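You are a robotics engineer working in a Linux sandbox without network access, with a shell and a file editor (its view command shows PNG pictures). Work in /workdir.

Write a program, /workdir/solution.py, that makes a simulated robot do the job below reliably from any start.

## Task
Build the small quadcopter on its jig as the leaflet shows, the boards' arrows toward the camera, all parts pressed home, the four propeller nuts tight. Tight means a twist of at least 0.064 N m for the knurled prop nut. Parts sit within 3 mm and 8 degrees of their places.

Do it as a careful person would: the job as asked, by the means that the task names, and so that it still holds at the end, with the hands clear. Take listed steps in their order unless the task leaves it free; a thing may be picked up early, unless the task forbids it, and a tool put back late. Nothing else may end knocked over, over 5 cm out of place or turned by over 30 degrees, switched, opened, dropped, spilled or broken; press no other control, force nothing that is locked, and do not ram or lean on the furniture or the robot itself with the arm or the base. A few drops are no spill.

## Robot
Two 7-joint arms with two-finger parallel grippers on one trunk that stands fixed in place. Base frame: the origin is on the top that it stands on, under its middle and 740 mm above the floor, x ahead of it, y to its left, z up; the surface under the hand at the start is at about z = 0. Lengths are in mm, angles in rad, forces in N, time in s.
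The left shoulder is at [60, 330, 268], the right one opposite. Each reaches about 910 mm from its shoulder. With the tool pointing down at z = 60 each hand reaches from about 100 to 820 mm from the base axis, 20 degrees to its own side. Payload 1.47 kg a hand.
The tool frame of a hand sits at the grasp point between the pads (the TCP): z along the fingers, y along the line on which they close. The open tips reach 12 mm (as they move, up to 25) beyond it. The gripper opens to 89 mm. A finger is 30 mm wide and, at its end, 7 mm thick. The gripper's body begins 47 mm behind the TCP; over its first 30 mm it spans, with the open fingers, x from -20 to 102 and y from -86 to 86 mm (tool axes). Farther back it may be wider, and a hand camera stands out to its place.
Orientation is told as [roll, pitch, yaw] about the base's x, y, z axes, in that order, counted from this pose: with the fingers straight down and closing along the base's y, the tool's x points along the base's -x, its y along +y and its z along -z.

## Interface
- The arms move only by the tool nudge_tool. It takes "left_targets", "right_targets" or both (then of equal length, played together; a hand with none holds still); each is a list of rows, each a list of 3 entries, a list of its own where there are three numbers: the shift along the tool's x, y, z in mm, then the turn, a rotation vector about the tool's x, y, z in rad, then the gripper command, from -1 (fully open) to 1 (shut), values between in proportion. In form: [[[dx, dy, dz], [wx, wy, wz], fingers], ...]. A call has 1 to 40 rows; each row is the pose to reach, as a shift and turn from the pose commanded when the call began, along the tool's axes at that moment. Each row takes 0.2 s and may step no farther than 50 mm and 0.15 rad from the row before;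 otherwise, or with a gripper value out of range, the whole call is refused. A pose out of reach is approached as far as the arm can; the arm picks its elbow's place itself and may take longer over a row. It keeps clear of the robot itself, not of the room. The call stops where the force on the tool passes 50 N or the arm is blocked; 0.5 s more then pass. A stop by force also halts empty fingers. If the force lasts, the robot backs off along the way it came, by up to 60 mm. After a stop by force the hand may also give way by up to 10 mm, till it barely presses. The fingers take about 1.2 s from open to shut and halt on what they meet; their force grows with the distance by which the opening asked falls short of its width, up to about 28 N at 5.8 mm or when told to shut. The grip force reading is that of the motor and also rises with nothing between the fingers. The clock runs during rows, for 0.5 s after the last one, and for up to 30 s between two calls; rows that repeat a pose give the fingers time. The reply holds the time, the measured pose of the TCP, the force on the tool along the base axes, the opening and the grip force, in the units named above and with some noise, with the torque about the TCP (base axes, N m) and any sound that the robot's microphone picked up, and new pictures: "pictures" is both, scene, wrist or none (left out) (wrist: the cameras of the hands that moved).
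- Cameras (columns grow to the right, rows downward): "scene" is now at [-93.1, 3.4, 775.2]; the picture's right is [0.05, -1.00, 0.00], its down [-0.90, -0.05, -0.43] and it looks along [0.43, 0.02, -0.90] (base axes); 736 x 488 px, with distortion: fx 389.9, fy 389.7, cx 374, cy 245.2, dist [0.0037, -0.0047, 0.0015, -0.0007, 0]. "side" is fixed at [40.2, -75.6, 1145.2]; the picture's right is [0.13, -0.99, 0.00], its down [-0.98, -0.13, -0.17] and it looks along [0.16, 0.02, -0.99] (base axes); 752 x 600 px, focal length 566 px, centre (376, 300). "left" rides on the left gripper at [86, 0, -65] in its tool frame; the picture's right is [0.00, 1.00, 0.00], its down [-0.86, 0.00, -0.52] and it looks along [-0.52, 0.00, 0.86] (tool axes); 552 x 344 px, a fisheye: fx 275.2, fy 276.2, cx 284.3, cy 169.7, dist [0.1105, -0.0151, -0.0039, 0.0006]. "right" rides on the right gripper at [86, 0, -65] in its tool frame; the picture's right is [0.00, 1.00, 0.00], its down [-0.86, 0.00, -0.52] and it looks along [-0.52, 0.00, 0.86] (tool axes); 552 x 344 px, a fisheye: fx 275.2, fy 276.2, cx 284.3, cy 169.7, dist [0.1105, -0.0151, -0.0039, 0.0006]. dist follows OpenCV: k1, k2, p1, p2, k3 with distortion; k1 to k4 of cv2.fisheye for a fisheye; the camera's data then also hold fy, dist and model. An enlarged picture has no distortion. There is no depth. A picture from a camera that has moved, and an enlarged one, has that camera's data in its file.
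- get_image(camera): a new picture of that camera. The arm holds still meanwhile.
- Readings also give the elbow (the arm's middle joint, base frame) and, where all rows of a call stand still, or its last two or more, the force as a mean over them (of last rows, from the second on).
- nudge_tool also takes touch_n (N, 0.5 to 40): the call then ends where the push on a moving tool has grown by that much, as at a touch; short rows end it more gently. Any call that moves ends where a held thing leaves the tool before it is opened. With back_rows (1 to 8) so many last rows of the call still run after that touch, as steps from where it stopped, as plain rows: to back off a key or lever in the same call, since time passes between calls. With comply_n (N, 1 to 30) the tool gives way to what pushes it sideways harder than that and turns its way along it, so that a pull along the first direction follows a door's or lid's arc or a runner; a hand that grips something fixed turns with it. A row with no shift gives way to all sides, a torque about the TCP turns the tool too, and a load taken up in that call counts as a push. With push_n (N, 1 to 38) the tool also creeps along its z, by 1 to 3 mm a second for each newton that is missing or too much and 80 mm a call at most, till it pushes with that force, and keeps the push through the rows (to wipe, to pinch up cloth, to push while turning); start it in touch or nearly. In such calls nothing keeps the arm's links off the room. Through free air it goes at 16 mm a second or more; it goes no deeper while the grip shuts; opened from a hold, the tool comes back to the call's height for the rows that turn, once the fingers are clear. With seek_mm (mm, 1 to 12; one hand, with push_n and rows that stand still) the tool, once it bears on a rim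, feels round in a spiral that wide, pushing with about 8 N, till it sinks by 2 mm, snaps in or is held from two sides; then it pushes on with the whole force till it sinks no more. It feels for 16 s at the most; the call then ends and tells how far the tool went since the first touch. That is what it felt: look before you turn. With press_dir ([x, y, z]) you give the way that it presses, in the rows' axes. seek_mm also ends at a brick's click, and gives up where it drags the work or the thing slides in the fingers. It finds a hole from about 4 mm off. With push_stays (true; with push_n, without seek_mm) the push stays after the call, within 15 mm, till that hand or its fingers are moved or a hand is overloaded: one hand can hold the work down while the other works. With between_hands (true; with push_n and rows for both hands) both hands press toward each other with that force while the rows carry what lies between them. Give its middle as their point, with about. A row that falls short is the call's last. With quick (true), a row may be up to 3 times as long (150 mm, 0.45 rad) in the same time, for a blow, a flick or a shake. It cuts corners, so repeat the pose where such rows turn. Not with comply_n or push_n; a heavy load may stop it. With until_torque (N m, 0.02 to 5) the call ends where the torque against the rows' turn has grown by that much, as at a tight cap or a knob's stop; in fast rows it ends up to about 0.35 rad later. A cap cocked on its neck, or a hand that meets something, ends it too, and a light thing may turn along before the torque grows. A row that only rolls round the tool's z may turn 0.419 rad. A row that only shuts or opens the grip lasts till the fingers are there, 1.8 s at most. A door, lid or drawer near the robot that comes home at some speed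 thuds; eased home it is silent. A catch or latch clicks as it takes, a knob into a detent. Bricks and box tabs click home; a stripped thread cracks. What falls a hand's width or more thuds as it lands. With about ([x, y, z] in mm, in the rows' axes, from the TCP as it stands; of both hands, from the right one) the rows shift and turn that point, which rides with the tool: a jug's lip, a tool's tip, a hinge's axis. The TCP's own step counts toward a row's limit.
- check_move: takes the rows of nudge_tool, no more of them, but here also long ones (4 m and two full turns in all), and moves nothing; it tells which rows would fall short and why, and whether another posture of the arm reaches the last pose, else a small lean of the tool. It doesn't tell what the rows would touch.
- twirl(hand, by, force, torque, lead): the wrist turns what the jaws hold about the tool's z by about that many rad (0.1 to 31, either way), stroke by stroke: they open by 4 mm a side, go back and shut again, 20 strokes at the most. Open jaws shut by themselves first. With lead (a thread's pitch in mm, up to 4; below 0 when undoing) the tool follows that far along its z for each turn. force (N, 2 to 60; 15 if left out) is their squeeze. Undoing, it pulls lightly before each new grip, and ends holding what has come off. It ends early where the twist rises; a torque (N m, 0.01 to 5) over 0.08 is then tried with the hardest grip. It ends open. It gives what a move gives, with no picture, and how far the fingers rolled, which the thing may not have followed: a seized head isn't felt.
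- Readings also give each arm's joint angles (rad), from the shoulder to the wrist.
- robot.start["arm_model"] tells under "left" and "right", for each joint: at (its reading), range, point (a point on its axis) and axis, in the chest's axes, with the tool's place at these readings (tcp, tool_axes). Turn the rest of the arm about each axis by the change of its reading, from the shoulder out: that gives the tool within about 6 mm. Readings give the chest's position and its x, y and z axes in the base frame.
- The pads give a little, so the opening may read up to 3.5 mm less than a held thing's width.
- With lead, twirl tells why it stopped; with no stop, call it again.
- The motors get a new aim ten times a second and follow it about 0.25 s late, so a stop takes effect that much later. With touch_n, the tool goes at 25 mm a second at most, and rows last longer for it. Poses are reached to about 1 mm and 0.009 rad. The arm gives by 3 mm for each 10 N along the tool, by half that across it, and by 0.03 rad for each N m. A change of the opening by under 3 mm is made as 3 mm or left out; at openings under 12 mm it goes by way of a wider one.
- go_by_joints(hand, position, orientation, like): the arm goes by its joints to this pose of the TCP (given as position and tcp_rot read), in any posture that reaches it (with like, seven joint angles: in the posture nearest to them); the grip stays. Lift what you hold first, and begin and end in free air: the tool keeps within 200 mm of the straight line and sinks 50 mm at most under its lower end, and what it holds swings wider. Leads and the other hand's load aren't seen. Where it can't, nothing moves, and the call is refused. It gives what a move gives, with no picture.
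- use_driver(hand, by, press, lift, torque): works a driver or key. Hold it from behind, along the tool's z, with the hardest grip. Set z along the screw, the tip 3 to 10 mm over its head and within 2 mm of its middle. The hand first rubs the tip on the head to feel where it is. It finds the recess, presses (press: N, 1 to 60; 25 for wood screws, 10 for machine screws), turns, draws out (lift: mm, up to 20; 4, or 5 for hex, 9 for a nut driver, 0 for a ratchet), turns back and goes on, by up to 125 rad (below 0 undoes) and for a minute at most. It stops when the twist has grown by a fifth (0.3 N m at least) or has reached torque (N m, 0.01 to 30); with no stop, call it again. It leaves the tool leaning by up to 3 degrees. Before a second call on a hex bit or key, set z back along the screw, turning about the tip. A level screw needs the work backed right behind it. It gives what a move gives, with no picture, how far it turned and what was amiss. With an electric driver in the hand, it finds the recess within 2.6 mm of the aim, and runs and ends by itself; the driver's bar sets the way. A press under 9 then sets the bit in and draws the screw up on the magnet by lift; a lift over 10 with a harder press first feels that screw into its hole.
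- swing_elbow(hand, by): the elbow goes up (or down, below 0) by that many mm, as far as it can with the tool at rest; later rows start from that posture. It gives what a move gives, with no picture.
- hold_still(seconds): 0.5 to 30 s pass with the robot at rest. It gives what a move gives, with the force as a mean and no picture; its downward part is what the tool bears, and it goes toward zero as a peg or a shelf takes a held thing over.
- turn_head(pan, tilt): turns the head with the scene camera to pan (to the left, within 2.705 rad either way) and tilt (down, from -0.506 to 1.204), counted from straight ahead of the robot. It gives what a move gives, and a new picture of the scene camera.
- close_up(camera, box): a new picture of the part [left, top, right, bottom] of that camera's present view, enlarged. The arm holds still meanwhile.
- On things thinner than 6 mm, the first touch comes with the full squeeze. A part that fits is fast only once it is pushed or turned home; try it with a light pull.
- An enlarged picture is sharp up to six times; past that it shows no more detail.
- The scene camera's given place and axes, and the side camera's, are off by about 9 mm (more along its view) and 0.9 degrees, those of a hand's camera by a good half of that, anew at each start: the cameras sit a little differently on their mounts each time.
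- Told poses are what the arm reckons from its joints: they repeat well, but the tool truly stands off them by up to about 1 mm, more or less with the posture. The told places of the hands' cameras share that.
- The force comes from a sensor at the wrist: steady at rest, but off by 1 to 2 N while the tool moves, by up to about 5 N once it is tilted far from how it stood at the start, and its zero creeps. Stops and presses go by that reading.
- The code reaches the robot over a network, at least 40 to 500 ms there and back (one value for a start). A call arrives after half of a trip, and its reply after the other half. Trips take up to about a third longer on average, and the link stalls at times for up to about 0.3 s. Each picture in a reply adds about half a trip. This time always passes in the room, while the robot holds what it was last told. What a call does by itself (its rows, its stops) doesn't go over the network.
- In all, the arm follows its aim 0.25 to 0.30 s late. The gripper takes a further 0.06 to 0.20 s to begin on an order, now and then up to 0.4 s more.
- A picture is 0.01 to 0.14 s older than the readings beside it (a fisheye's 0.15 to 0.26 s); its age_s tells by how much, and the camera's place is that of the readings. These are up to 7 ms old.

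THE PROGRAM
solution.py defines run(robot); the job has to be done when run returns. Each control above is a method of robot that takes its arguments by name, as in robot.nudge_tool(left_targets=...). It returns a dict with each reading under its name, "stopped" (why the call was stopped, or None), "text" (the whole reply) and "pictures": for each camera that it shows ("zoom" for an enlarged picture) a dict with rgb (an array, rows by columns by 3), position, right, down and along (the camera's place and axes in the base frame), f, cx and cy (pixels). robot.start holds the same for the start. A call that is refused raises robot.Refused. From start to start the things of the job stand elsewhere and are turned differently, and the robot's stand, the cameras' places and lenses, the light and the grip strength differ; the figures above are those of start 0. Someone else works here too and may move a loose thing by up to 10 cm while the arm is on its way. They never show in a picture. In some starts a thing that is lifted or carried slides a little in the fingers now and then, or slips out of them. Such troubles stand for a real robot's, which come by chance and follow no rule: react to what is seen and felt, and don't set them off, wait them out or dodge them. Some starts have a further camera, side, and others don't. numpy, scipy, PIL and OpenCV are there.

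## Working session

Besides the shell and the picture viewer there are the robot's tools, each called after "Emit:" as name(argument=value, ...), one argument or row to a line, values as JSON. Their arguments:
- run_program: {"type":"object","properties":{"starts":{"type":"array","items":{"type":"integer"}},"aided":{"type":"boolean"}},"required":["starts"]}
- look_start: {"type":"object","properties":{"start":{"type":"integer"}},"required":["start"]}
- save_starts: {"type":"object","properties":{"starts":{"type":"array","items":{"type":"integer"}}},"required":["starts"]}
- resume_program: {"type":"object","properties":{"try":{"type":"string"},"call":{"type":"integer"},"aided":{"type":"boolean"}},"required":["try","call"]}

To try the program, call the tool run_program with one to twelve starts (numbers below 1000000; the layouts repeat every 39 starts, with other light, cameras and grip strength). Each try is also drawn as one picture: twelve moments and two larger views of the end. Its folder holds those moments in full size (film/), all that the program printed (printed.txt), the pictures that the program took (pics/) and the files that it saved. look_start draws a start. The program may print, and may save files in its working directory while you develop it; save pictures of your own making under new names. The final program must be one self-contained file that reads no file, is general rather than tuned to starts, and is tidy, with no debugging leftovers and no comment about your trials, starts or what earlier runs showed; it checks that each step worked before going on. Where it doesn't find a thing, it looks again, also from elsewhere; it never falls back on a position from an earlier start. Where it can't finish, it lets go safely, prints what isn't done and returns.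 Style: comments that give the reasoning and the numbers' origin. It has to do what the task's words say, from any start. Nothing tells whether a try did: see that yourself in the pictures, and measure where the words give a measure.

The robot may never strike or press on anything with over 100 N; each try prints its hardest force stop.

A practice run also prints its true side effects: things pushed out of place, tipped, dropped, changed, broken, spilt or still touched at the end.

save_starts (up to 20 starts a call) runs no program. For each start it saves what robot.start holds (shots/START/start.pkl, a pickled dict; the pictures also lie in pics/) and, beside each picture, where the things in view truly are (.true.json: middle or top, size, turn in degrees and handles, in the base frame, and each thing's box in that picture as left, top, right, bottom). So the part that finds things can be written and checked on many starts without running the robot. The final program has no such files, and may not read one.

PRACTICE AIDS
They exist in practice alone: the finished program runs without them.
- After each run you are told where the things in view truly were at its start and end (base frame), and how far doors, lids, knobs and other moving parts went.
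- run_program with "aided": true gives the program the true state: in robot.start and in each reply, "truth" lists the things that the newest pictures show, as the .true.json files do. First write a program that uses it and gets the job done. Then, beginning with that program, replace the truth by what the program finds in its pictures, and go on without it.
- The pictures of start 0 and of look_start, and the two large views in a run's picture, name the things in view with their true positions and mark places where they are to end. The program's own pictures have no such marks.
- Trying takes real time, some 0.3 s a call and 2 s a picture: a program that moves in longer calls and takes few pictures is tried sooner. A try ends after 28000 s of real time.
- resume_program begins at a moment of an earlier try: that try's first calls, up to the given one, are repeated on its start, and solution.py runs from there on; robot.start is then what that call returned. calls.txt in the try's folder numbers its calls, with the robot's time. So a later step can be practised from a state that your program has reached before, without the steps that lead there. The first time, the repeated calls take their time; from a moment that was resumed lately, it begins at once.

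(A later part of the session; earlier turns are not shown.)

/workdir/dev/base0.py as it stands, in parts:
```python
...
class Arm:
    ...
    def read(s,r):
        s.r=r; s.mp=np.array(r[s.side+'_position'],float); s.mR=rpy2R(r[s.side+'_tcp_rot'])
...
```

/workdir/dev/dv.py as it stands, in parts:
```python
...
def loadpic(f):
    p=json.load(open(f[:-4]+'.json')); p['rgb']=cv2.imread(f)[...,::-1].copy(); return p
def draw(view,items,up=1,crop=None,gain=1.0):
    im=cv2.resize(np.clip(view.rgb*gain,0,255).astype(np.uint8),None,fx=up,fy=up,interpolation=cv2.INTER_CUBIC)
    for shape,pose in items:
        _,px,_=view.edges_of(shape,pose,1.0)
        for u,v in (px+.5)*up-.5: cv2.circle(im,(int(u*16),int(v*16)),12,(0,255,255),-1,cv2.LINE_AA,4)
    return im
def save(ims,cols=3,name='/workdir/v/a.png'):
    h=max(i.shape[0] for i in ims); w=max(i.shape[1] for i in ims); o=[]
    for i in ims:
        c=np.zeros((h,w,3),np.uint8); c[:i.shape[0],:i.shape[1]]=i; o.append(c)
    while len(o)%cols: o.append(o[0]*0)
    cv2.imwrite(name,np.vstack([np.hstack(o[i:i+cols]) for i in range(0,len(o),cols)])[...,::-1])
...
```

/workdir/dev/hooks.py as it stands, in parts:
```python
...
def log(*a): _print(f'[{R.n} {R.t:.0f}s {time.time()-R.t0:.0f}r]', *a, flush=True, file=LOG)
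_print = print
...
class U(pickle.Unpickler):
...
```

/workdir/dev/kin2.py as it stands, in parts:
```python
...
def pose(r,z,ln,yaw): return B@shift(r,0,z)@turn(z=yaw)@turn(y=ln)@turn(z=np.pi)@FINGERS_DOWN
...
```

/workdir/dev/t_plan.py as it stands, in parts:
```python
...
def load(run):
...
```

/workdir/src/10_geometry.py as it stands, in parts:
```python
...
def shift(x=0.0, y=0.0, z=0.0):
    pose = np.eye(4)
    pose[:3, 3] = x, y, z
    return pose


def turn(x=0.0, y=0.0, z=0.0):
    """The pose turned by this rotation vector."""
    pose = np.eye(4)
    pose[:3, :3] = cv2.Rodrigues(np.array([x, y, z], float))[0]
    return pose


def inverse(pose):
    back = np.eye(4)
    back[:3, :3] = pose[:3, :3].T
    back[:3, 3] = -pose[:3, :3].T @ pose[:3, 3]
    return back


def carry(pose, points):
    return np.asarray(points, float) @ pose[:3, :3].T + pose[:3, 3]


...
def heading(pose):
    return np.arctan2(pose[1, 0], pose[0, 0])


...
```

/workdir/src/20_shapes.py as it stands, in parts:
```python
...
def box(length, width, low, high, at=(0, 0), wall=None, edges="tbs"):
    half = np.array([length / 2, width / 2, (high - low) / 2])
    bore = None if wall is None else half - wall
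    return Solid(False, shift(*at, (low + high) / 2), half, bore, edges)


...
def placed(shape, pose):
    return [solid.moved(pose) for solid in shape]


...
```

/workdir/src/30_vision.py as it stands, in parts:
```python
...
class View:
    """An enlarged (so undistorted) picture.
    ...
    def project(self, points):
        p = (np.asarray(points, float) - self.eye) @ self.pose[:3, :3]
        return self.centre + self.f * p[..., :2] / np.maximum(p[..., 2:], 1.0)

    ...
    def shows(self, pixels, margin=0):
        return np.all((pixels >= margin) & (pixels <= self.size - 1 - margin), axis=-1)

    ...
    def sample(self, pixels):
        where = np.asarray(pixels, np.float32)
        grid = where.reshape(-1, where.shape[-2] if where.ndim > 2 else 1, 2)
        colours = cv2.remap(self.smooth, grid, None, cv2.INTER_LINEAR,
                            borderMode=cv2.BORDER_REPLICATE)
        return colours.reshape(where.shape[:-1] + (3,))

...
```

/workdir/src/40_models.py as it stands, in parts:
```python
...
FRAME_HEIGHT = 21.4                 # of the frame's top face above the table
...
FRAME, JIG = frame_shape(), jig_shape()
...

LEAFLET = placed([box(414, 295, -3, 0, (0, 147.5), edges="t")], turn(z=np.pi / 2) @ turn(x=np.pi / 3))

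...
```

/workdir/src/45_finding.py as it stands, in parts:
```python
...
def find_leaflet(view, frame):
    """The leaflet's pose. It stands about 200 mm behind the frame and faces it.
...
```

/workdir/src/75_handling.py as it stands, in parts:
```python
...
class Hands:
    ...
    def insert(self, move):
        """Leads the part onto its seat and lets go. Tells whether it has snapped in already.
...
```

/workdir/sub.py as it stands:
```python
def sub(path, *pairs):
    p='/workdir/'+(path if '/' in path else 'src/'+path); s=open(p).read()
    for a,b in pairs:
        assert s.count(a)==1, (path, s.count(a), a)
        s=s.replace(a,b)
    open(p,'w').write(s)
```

View /workdir/v/a.png

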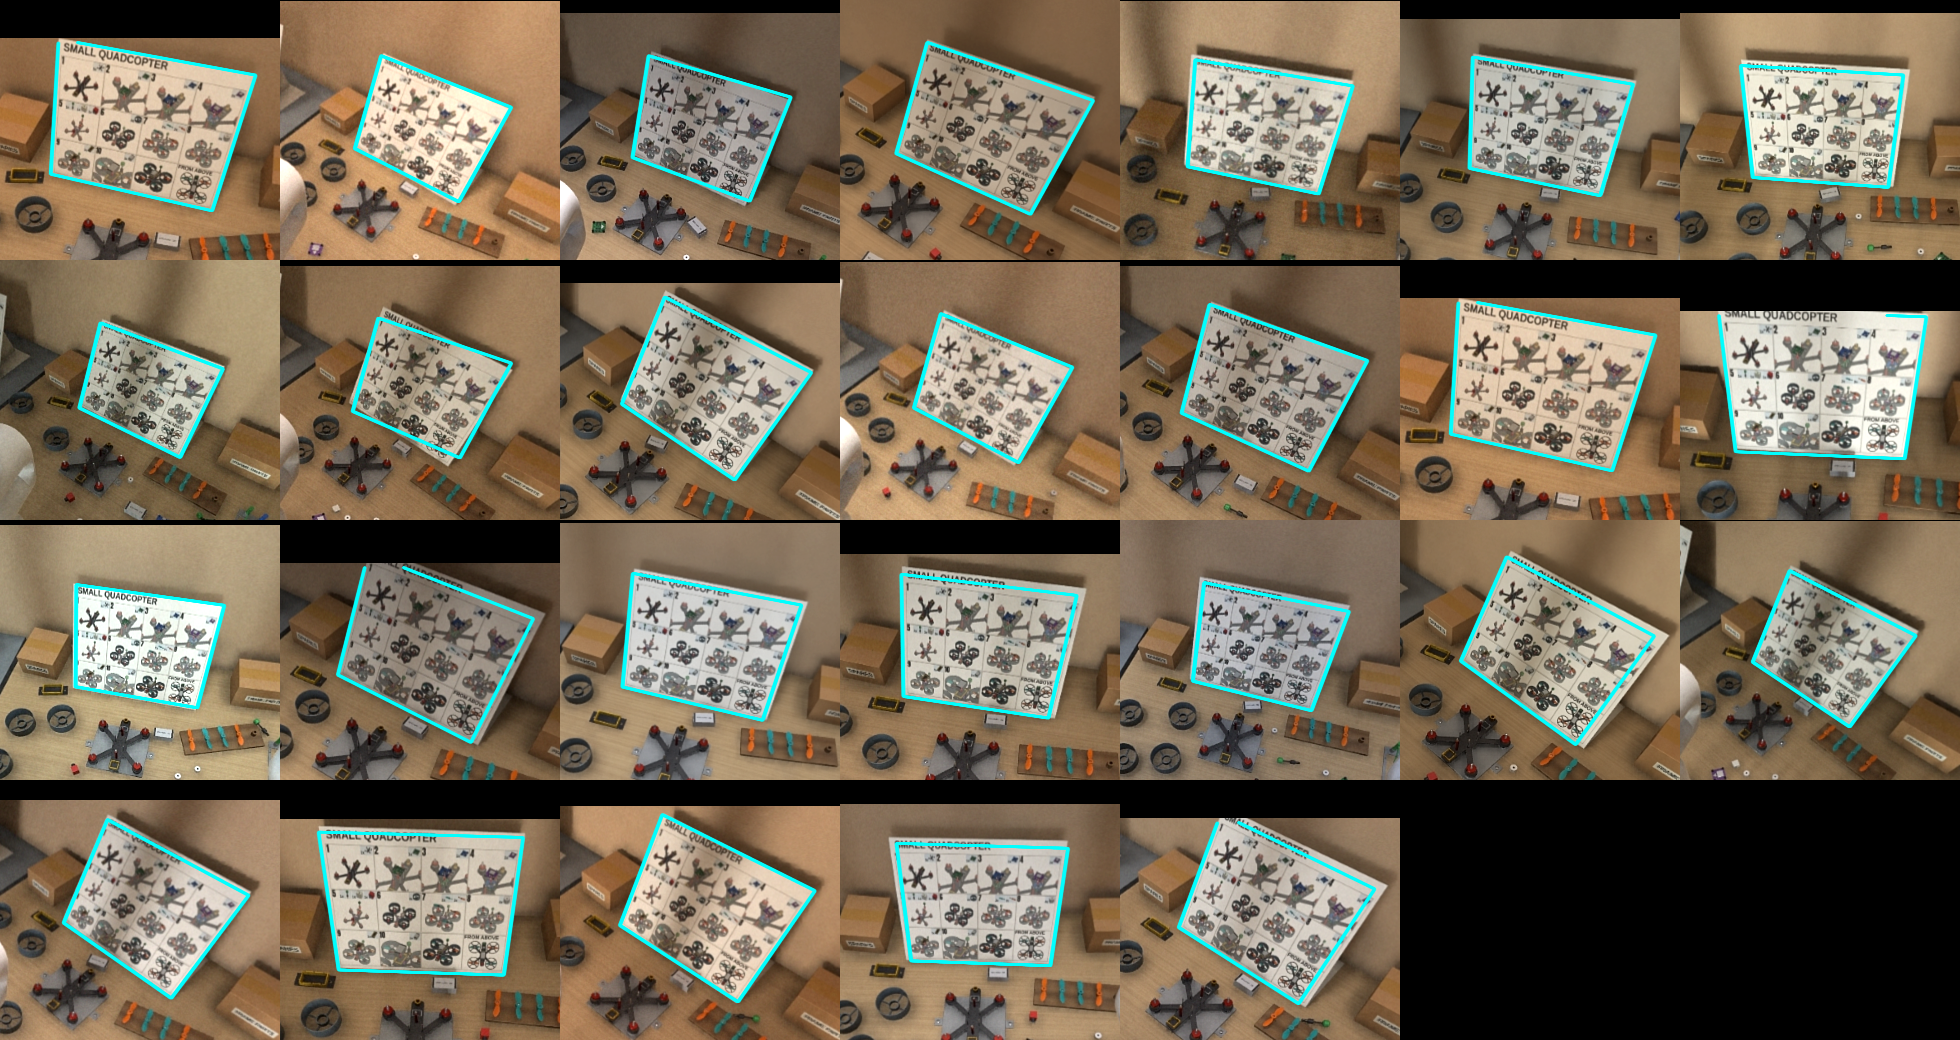

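```bash
cd /workdir && export OMP_NUM_THREADS=1 OPENBLAS_NUM_THREADS=1 && cat dev/t_plan.py | head -30; grep -h "fit survey" runs/01[3-9]*/log.txt | cut -c1-120
```

```text
import sys, os, glob, time
os.chdir('/tmp'); os.makedirs('/tmp/off', exist_ok=True); os.chdir('/tmp/off')
for f in sorted(glob.glob('/workdir/src/*.py')) + ['/workdir/dev/hooks.py']: exec(compile(open(f).read(), f, 'exec'))
sys.path.insert(0, '/workdir'); from truth import truth
NAME = {'camera': 'camera', 'receiver': 'receiver', 'antenna': 'antenna', 'guard': 'propeller guard', 'nut': 'knurled prop nut', 'deck': 'battery deck', 'battery': 'small battery'}
Arm.is_allowed = lambda s, p, o: True
def load(run):
    global R
    f = sorted(glob.glob(f'/workdir/runs/{run}/dbg/state_*.pkl'), key=lambda f: int(f.split('_')[-1][:-4]))[0]
    job, i = U(open(f, 'rb')).load(); R = job.lookout.robot; R.t, R.t0 = 0, time.time()
    for a in job.mover.arms: a.allowed = {}
    room = job.mover.room; fresh = Room(room.table @ shift(z=FRAME_HEIGHT), room.leaflet[0].pose @ inverse(LEAFLET[0].pose), [a.kin.base for a in job.mover.arms])
    room.robot, room.plinths, room.tall, room.footprints = fresh.robot, fresh.plinths, fresh.tall, fresh.footprints
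    def seen_free(points):
        free = Room.seen_free(room, points)
        if sys._getframe(1).f_code.co_name == 'risk':
            loc = carry(inverse(room.table), points); free |= (loc[:, 0] > -215) & (loc[:, 1] < 440)
        return free
    room.seen_free = seen_free
    return job
def simulate(run, verbose=False):
    job = load(run); room, mover, look = job.mover.room, job.mover, job.lookout; s = int(run.split('start')[1]) % 39; T = truth(s); out = []; t0 = time.time()
    # keep what is true, and the sure guards and nuts
    def true(p): return any(t['name'] == NAME.get(p.kind.name, p.kind.name) and np.linalg.norm((p.centre() - t['centre'])[:2]) < 25 for t in T)
    missed = [(t['name'], t['centre']) for t in T if not any(t['name'] == NAME.get(p.kind.name, p.kind.name) and np.linalg.norm((p.centre() - t['centre'])[:2]) < 25 for p in room.loose)]
    ghosts = [brief(p) for p in room.loose if not true(p) and p.merit > 0.5 and p.kind not in (GUARD, NUT)]
    print_ = _print
    print_(run, 'MISSED', missed, 'ghosts', ghosts, 'guards', sum(p.kind is GUARD and p.merit > .55 for p in room.loose), 'nuts', sum(p.kind is NUT and p.merit > .55 for p in room.loose))
    room.loose = [p for p in room.loose if true(p) or (p.kind in (GUARD, NUT) and p.merit > .55)]
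    for p in room.loose: p.merit = max(p.merit, .6)
[22 32s 54r]   fit survey 0.52 [-8.38 20.73 10.13  1.07  0.05  0.2 ] 
[22 27s 51r]   fit survey 0.59 [-0.58  6.36 14.28  1.09 -0.07  0.01] 
[23 34s 80r]   fit survey 0.80 [-2.25 -2.32  7.21 -0.3  -0.06  0.22] 
[21 31s 79r]   fit survey 0.70 [  7.97  -2.12 -13.41  -0.07   0.32  -0.82] 
[23 34s 84r]   fit survey 0.81 [ 0.51  1.    3.62  0.31 -0.27 -0.05] 
[24 33s 79r]   fit survey 0.63 [ -1.25 -18.4   -3.43  -0.22   0.59   0.66] 
[21 28s 69r]   fit survey 0.61 [ -5.52 -10.95  -5.5   -0.03  -0.26   0.32] 
[21 32s 77r]   fit survey 0.79 [ 1.91 -7.44 -4.09 -0.64  0.6   0.57] 
[21 32s 77r]   fit survey 0.80 [ 8.01  2.94 10.27  0.46  0.02 -0.14] 
[22 32s 75r]   fit survey 0.82 [ 3.63 -1.5  -2.45 -0.99  0.33  1.21] 
[21 26s 64r]   fit survey 0.62 [ 3.23  3.58 12.54 -0.05  0.59  0.54] 
[22 30s 68r]   fit survey 0.84 [ 4.16 -0.54 -2.49  0.57  0.55 -0.01] 
[21 25s 59r]   fit survey 0.67 [11.6  -3.62 -6.58  0.21 -0.01 -0.87] 
```

```bash
cd /workdir && export OMP_NUM_THREADS=1 OPENBLAS_NUM_THREADS=1 && cat > dev/t_leaf2.py <<'E'
import sys, os, glob, time
os.makedirs('/tmp/off', exist_ok=True); os.chdir('/tmp/off')
exec(open('/workdir/dev/dv.py').read()); exec(open('/workdir/dev/hooks.py').read())
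ims=[]
for f in sorted(glob.glob('/workdir/runs/01[4-9]*/pics/00[1-9]_scene.png')+glob.glob('/workdir/runs/02*/pics/00[1-9]_scene.png')):
    run=f.split('/')[3]
    st=sorted(glob.glob(f'/workdir/runs/{run}/dbg/state_*.pkl'), key=lambda f: int(f.split('_')[-1][:-4]))
    if not st: continue
    job,i=U(open(st[0],'rb')).load(); C=job.lookout.scene_correction; fr=job.mover.room.frame
    if fr[0,0]>0: fr=fr@turn(z=np.pi)
    pic=loadpic(f)
    K=np.array([[pic['f'],0,pic['cx']-.5],[0,pic.get('fy',pic['f']),pic['cy']-.5],[0,0,1]]); K2=K.copy(); K2[1,1]=K[0,0]
    pic['rgb']=cv2.undistort(pic['rgb'],K,np.array(pic.get('dist',[0]*5),float),None,K2); v=View(pic,C)
    L=find_leaflet(v,fr); rel=inverse(fr)@L
    _print(run,rel[:2,3].round(),round(heading(rel)*57.3,1),pic['f'],pic['fy'],pic['dist'],pic['cx'],pic['cy'],pic['position'],fr[:3,3], heading(fr)*57.3)
    c=v.project(carry(L@LEAFLET[0].pose,[0,0,0])).astype(int); im=np.pad(draw(v,[(LEAFLET,L),(FRAME,fr)],1,gain=1.3),((200,200),(200,200),(0,0)))
    ims.append(im[c[1]+200-130:c[1]+200+200,c[0]+200-170:c[0]+200+170])
save(ims,5)
E
python3 dev/t_leaf2.py
```

```text
014_start39 [-198.    6.] 0.0 291.4 291.2 [0.0037, -0.0047, 0.0015, -0.0007, 0] 374.0 245.2 [-93.5, -0.6, 774.8] [344.74  12.81  21.4 ] 167.07580290329594
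014_start40 [-201.    6.] 0.0 387.3 387.1 [0.0037, -0.0047, 0.0015, -0.0007, 0] 374.0 245.2 [-95.1, 27.4, 778.0] [394.16 262.73  21.39] 167.08125545296085
014_start41 [-200.   -4.] 1.1 343.2 343.1 [0.0037, -0.0047, 0.0015, -0.0007, 0] 374.0 245.2 [-89.7, 6.6, 778.2] [345.1   13.36  21.4 ] 167.36449774386153
014_start42 [-224.  -16.] 0.0 349.3 349.1 [0.0037, -0.0047, 0.0015, -0.0007, 0] 374.0 245.2 [-93.3, -2.0, 775.0] [344.02  13.25  21.39] 167.54191570708892
014_start44 [-208.    8.] 5.7 376.0 375.8 [0.0037, -0.0047, 0.0015, -0.0007, 0] 374.0 245.2 [-95.8, 41.4, 783.8] [393.99 263.72  21.39] 167.33250555331625
014_start45 [-196.    6.] 0.6 292.1 291.9 [0.0037, -0.0047, 0.0015, -0.0007, 0] 374.0 245.2 [-101.2, 35.3, 776.5] [393.41 263.41  21.4 ] 167.27167089339903
014_start46 [-196.    6.] 0.0 330.9 330.7 [0.0037, -0.0047, 0.0015, -0.0007, 0] 374.0 245.2 [-102.5, 36.7, 776.1] [393.46 264.49  21.4 ] 167.4423923375166
016_start51 [-198.   -6.] 0.0 371.6 371.4 [0.0037, -0.0047, 0.0015, -0.0007, 0] 374.0 245.2 [-98.8, -12.4, 771.6] [293.91 -36.38  21.4 ] 167.18639580085647
016_start53 [-197.    4.] 1.1 354.8 354.6 [0.0037, -0.0047, 0.0015, -0.0007, 0] 374.0 245.2 [-100.2, 34.4, 776.7] [393.74 263.75  21.4 ] 167.36744633707758
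019_start90 [-198.   -6.] -0.0 318.0 317.8 [0.0037, -0.0047, 0.0015, -0.0007, 0] 374.0 245.2 [-98.1, -11.2, 772.0] [294.36 -36.24  21.4 ] 167.5976418836485
019_start92 [-201.    6.] -0.0 366.8 366.6 [0.0037, -0.0047, 0.0015, -0.0007, 0] 374.0 245.2 [-100.0, 34.7, 777.1] [392.54 264.17  21.4 ] 167.12690860188536
```

View /workdir/v/a.png

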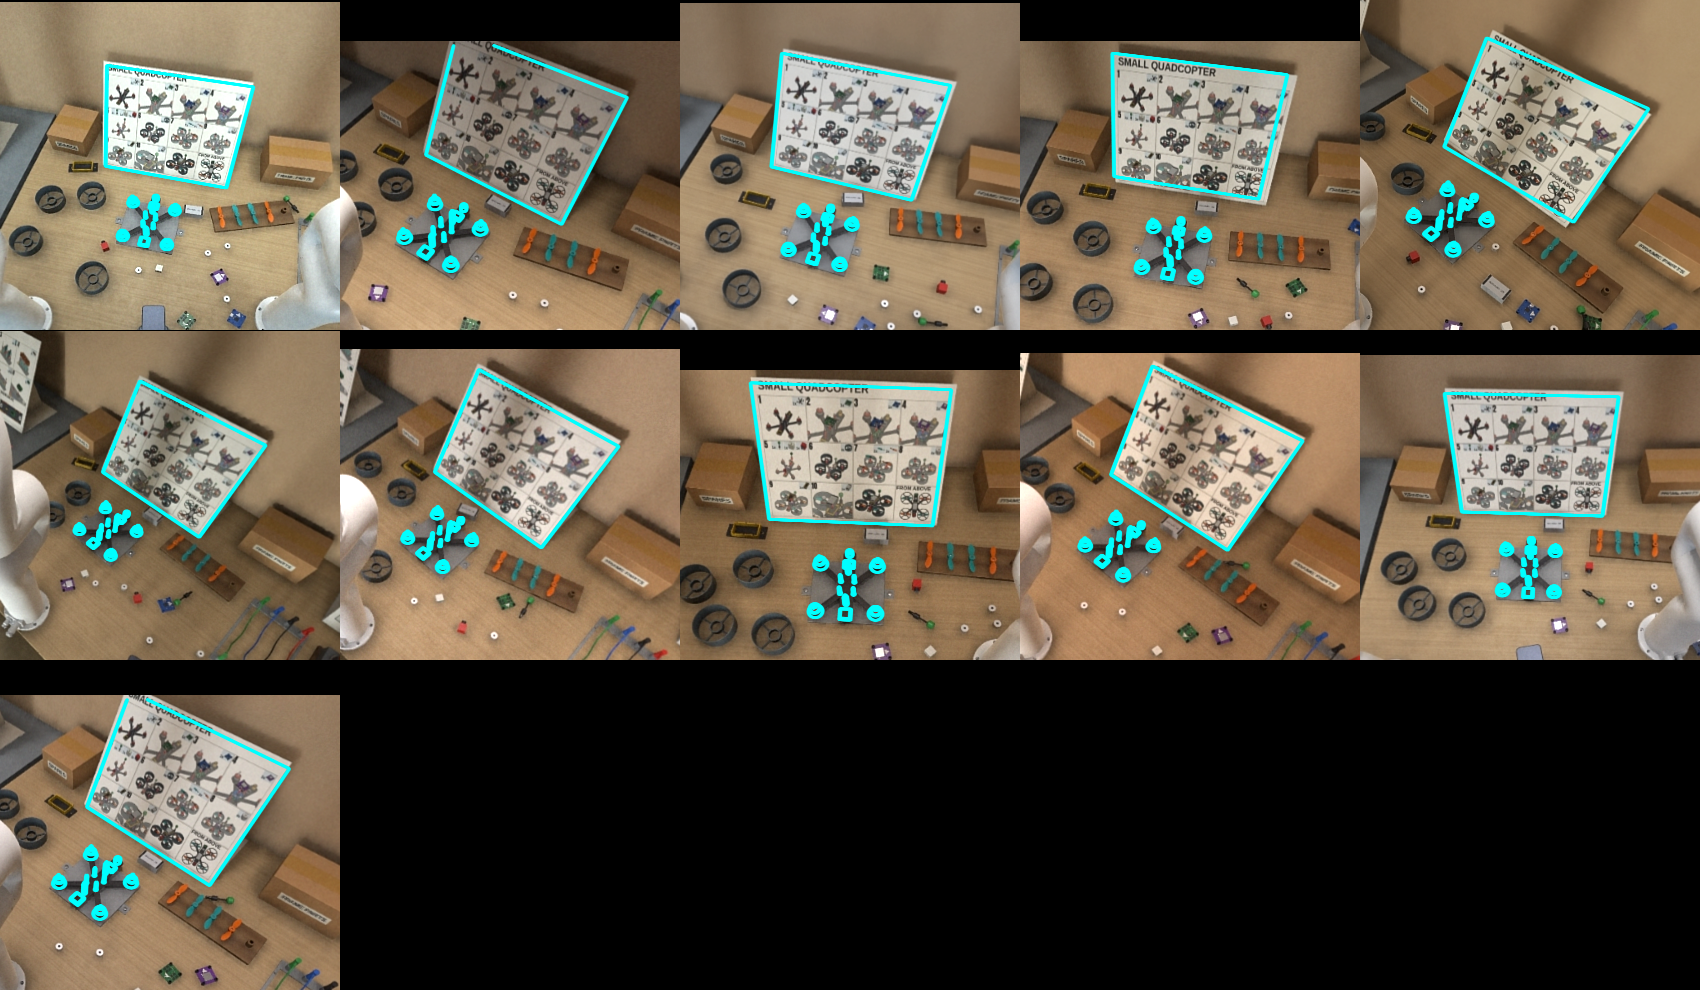

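```bash
cd /workdir && export OMP_NUM_THREADS=1 OPENBLAS_NUM_THREADS=1 && cat > dev/t_leaf3.py <<'E'
exec(open('/workdir/dev/t_leaf2.py').read().split("    L=find_leaflet")[0]+"    ims.append((v,fr,run))\n")
from scipy.optimize import minimize
def model(w,l,t,z): return placed([box(w, l, -3, 0, (0, l/2), edges="t")], shift(z=z)@turn(z=np.pi / 2) @ turn(x=np.radians(t)))
def score(v,pose,L,step=2.5):
    sheet=L[0]; u=np.linspace(-.95,.95,40); e=np.vstack([np.c_[u,0*u+1,0*u],np.c_[u,0*u-1,0*u],np.c_[0*u+1,u,0*u],np.c_[0*u-1,u,0*u]])*sheet.half
    rims=[e*(1+s*step/sheet.half) for s in (-1,1)]
    px=v.project(carry(pose@sheet.pose,rims)); r,_,b=np.moveaxis(v.sample(px)+5,-1,0)
    return (np.clip(-np.diff(np.log(b/r),axis=0),-.25,.25)*v.shows(px[1:])).mean()
for v,fr,run in ims:
    best=None
    for t0 in (60,64,68):
        f=lambda p:-score(v,fr@shift(p[0],p[1],-FRAME_HEIGHT)@turn(z=p[2]/200),model(p[3],p[4],p[5]/4,0))
        x0=np.array([-199,0,0,420,297,t0*4.]); r=minimize(f,x0,method='Nelder-Mead',options=dict(initial_simplex=np.vstack([x0,x0+6*np.eye(6)]),xatol=.1,fatol=1e-5,maxfev=1500))
        if best is None or r.fun<best.fun: best=r
    _print(run,best.x*[1,1,57.3/200,1,1,.25],round(best.fun,3))
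E
python3 dev/t_leaf3.py
```

```text
014_start39 [-197.7    -0.17    0.09  426.78  307.28   60.73] -0.201
014_start40 [-200.42   -2.91    0.11  428.84  304.92   59.77] -0.197
014_start41 [-199.18    1.5     0.77  427.25  307.08   60.39] -0.21
014_start42 [-201.42   -0.55    0.25  427.21  309.01   61.28] -0.23
014_start44 [-201.17   -4.66   -0.85  432.05  307.93   59.49] -0.234
014_start45 [-196.23   -2.06    0.23  429.78  307.18   58.54] -0.212
014_start46 [-197.15   -2.28    0.24  429.33  306.3    58.18] -0.213
016_start51 [-197.63   -0.09    0.14  427.57  305.7    58.76] -0.239
016_start53 [-197.03   -1.43    0.21  425.05  304.95   59.32] -0.227
019_start90 [-197.79    0.07    0.15  427.69  306.3    59.52] -0.21
019_start92 [-200.52   -2.07    0.26  428.86  306.35   59.78] -0.201
```

```bash
cd /workdir && export OMP_NUM_THREADS=1 OPENBLAS_NUM_THREADS=1 && python3 - <<'E'
import sys; sys.path.insert(0,'/workdir')
from sub import sub
sub('40_models.py',("box(414, 295, -3, 0, (0, 147.5), edges=\"t\")","box(428, 306, -3, 0, (0, 153))"))
E
python3 dev/t_leaf2.py | cut -c1-34 | tr '\n' ';'; echo; python3 dev/t_leaf.py | cut -c1-34| tr '\n' ';'; echo;  python3 dev/t_leaf.py all | cut -c1-24| tr '\n' ';'
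```

```text
014_start39 [-198.    0.] -0.0 291;014_start40 [-199.   -2.] 0.0 387.;014_start41 [-200.    2.] 1.1 343.;014_start42 [-202.    0.] 0.6 349.;014_start44 [-202.   -4.] -0.6 376;014_start45 [-197.   -2.] -0.0 292;014_start46 [-198.   -2.] 0.0 330.;016_start51 [-198.   -0.] 0.0 371.;016_start53 [-197.   -2.] -0.0 354;019_start90 [-199.    0.] 0.0 318.;019_start92 [-201.   -2.] 0.0 366.;
007_start0 [-188.   -8.] 0.6 0.1 0;007_start1 [-196.   -4.] 0.0 0.12 ;007_start10 [-200.   -6.] -0.0 0.1;007_start11 [-184.   66.] 6.3 0.1 ;007_start2 [-200.    2.] 1.1 0.1 0;007_start3 [-196.   -2.] 0.6 0.1 0;007_start4 [-202.   -2.] 0.6 0.1 0;007_start5 [-196.   -2.] 0.0 0.1 0;007_start6 [-210.    4.] 4.0 0.1 0;007_start7 [-198.   -4.] -0.6 0.14;007_start8 [-197.   -2.] -0.6 0.1 ;007_start9 [-174.   35.] 6.3 0.15 ;013_start0 [-188.   -8.] 0.6 0.13 ;013_start12 [-199.   -2.] -0.6 0.1;014_start39 [-194.   -2.] 0.0 0.11;014_start40 [-211.   -3.] 3.4 0.11;014_start41 [-202.   -0.] 1.1 0.1 ;014_start42 [-204.    0.] 1.7 0.1 ;014_start43 [-206.    2.] 0.6 0.1 ;014_start44 [-206.    2.] -1.7 0.1;014_start45 [-198.    0.] 0.6 0.1 ;014_start46 [-200.   -6.] -0.0 0.1;016_start51 [-194.   -0.] -1.1 0.1;016_start53 [-192.    4.] 0.0 0.11;019_start90 [-206.   -0.] 0.6 0.14;019_start92 [-208.    0.] 1.7 0.11;
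0 [-196.   -6.] -0.6 0.1;1 [-196.   -4.] 0.6 0.11;2 [-201.    2.] 0.6 0.1 ;3 [-197.   -2.] 0.0 0.11;4 [-202.   -2.] 0.6 0.11;5 [-194.   -4.] 0.6 0.11;6 [-202.   -8.] 0.6 0.11;7 [-199.   -4.] -0.6 0.1;8 [-198.   -2.] 0.0 0.13;9 [-174.   35.] 6.9 0.11;10 [-200.   -2.] -0.6 0.;11 [-184.   66.] 6.3 0.1;12 [-198.   -2.] -0.6 0.;13 [-212.  -20.] -2.9 0.;14 [-204.  -12.] -1.1 0.;15 [-192.   -4.] 0.0 0.1;16 [-201.   -3.] -0.6 0.;17 [-196.    8.] 1.1 0.1;18 [-193.   28.] 1.7 0.1;19 [-216.    9.] 3.4 0.1;20 [-204.   -2.] 0.6 0.1;21 [-204.    3.] 2.3 0.1;22 [-204.   -2.] 0.6 0.1;23 [-201.   -3.] 2.3 0.1;24 [-200.   10.] 2.3 0.1;25 [-196.   -2.] -0.6 0.;26 [-190.   -6.] 1.1 0.1;27 [-198.   -4.] -0.6 0.;28 [-196.    2.] -0.0 0.;29 [-200.   -4.] -0.6 0.;30 [-200.    0.] 0.0 0.1;31 [-192.   27.] 2.9 0.1;32 [-209.  -18.] -0.0 0.;33 [-202.    0.] -0.0 0.;34 [-191.    5.] 1.7 0.1;35 [-224.  -35.] -3.4 0.;36 [-220.  -38.] -4.6 0.;37 [-180.   21.] 6.3 0.1;38 [-190.   -4.] 0.6 0.1;
```

View /workdir/v/a.png

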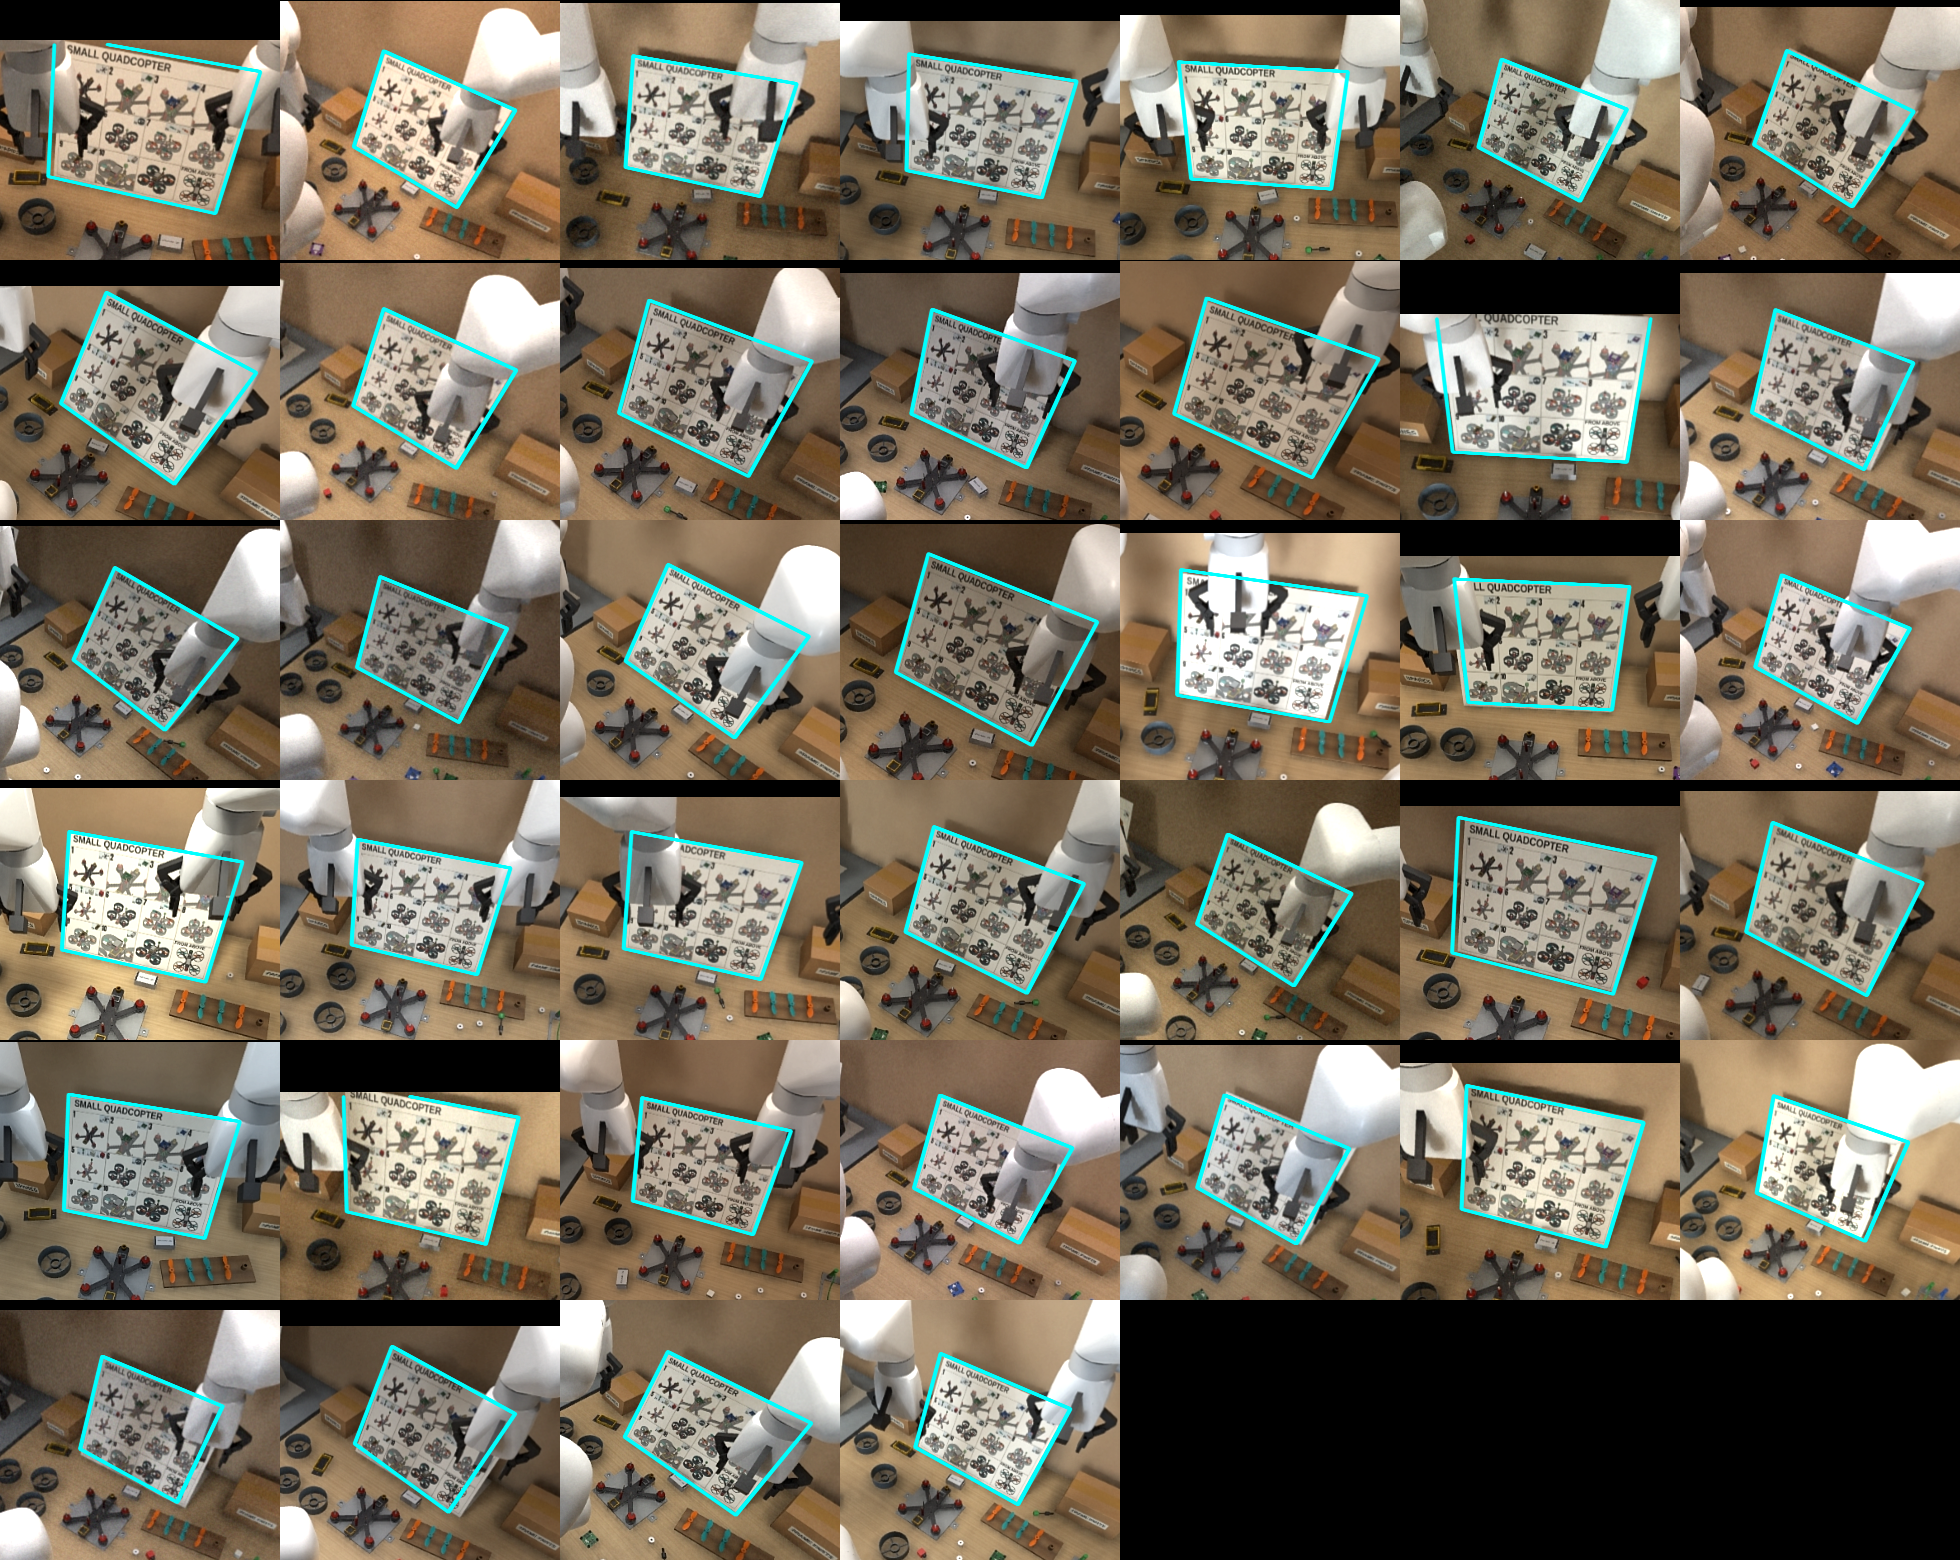

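```bash
cd /workdir && export OMP_NUM_THREADS=1 OPENBLAS_NUM_THREADS=1 && sed -i 's/round(time.time()-t,2),pic.get(.dist.)\[0\])/"frame",fr[:2,3].round(),round(heading(fr)*57.3,1),"leaf",L[:2,3].round(),round(heading(L)*57.3,1))/' dev/t_leaf.py && python3 dev/t_leaf.py all; cat > /tmp/m.py <<'E'
import cv2,numpy as np
ims=[cv2.imread(f) for f in ['/workdir/runs/007_start9/pics/004_scene.png','/workdir/runs/007_start11/pics/004_scene.png','/workdir/runs/007_start8/pics/004_scene.png','/workdir/shots/18/pics/000_scene.png']]
cv2.imwrite('/workdir/v/b.png',np.vstack([np.hstack(ims[:2]),np.hstack(ims[2:])]))
E
python3 /tmp/m.py
```

```text
0 [-196.   -6.] -0.6 frame [338.  20.] 168.0 leaf [531. -15.] 167.4
1 [-196.   -4.] 0.6 frame [382. 262.] 167.7 leaf [574. 225.] 168.3
2 [-201.    2.] 0.6 frame [359.   2.] 166.7 leaf [554. -46.] 167.3
3 [-197.   -2.] 0.0 frame [341.  25.] 167.8 leaf [534. -15.] 167.8
4 [-202.   -2.] 0.6 frame [355.  10.] 167.4 leaf [553. -32.] 168.0
5 [-194.   -4.] 0.6 frame [374. 255.] 166.3 leaf [564. 213.] 166.8
6 [-202.   -8.] 0.6 frame [407. 264.] 166.3 leaf [604. 224.] 166.9
7 [-199.   -4.] -0.6 frame [402. 267.] 166.6 leaf [596. 225.] 166.0
8 [-198.   -2.] 0.0 frame [376. 258.] 166.9 leaf [570. 215.] 166.9
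9 [-174.   35.] 6.9 frame [384. 280.] 167.6 leaf [546. 208.] 174.5
10 [-200.   -2.] -0.6 frame [390. 261.] 168.6 leaf [587. 223.] 168.1
11 [-184.   66.] 6.3 frame [396. 250.] 167.3 leaf [561. 145.] 173.6
12 [-198.   -2.] -0.6 frame [305. -39.] 167.5 leaf [498. -80.] 166.9
13 [-212.  -20.] -2.9 frame [413. 270.] 168.5 leaf [625. 247.] 165.7
14 [-204.  -12.] -1.1 frame [398. 267.] 166.7 leaf [599. 231.] 165.6
15 [-192.   -4.] 0.0 frame [374. 264.] 166.7 leaf [562. 223.] 166.7
16 [-201.   -3.] -0.6 frame [402. 280.] 168.1 leaf [599. 241.] 167.5
17 [-196.    8.] 1.1 frame [382. 260.] 165.9 leaf [570. 204.] 167.0
18 [-193.   28.] 1.7 frame [331.  18.] 167.6 leaf [513. -51.] 169.4
19 [-216.    9.] 3.4 frame [357.  25.] 167.5 leaf [566. -31.] 171.0
20 [-204.   -2.] 0.6 frame [383. 264.] 167.8 leaf [583. 223.] 168.4
21 [-204.    3.] 2.3 frame [358.  60.] 166.8 leaf [556.  10.] 169.1
22 [-204.   -2.] 0.6 frame [356.  52.] 166.3 leaf [554.   6.] 166.9
23 [-201.   -3.] 2.3 frame [327.   8.] 166.5 leaf [523. -36.] 168.8
24 [-200.   10.] 2.3 frame [395. 272.] 168.1 leaf [589. 222.] 170.4
25 [-196.   -2.] -0.6 frame [383. 283.] 167.3 leaf [575. 242.] 166.7
26 [-190.   -6.] 1.1 frame [331. 105.] 167.9 leaf [518.  71.] 169.1
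27 [-198.   -4.] -0.6 frame [382. 273.] 167.3 leaf [576. 233.] 166.7
28 [-196.    2.] -0.0 frame [330.  12.] 167.9 leaf [521. -31.] 167.9
29 [-200.   -4.] -0.6 frame [349. 113.] 166.4 leaf [544.  70.] 165.8
30 [-200.    0.] 0.0 frame [341.  69.] 168.0 leaf [537.  28.] 168.0
31 [-192.   27.] 2.9 frame [380. 264.] 167.4 leaf [561. 196.] 170.3
32 [-209.  -18.] -0.0 frame [416. 269.] 166.8 leaf [623. 239.] 166.8
33 [-202.    0.] -0.0 frame [339. 112.] 167.1 leaf [536.  67.] 167.1
34 [-191.    5.] 1.7 frame [371. 254.] 167.1 leaf [557. 207.] 168.8
35 [-224.  -35.] -3.4 frame [417. 289.] 167.3 leaf [643. 273.] 163.9
36 [-220.  -38.] -4.6 frame [421. 271.] 166.9 leaf [644. 258.] 162.4
37 [-180.   21.] 6.3 frame [385. 257.] 166.8 leaf [556. 196.] 173.1
38 [-190.   -4.] 0.6 frame [375. 253.] 165.8 leaf [560. 210.] 166.4
```

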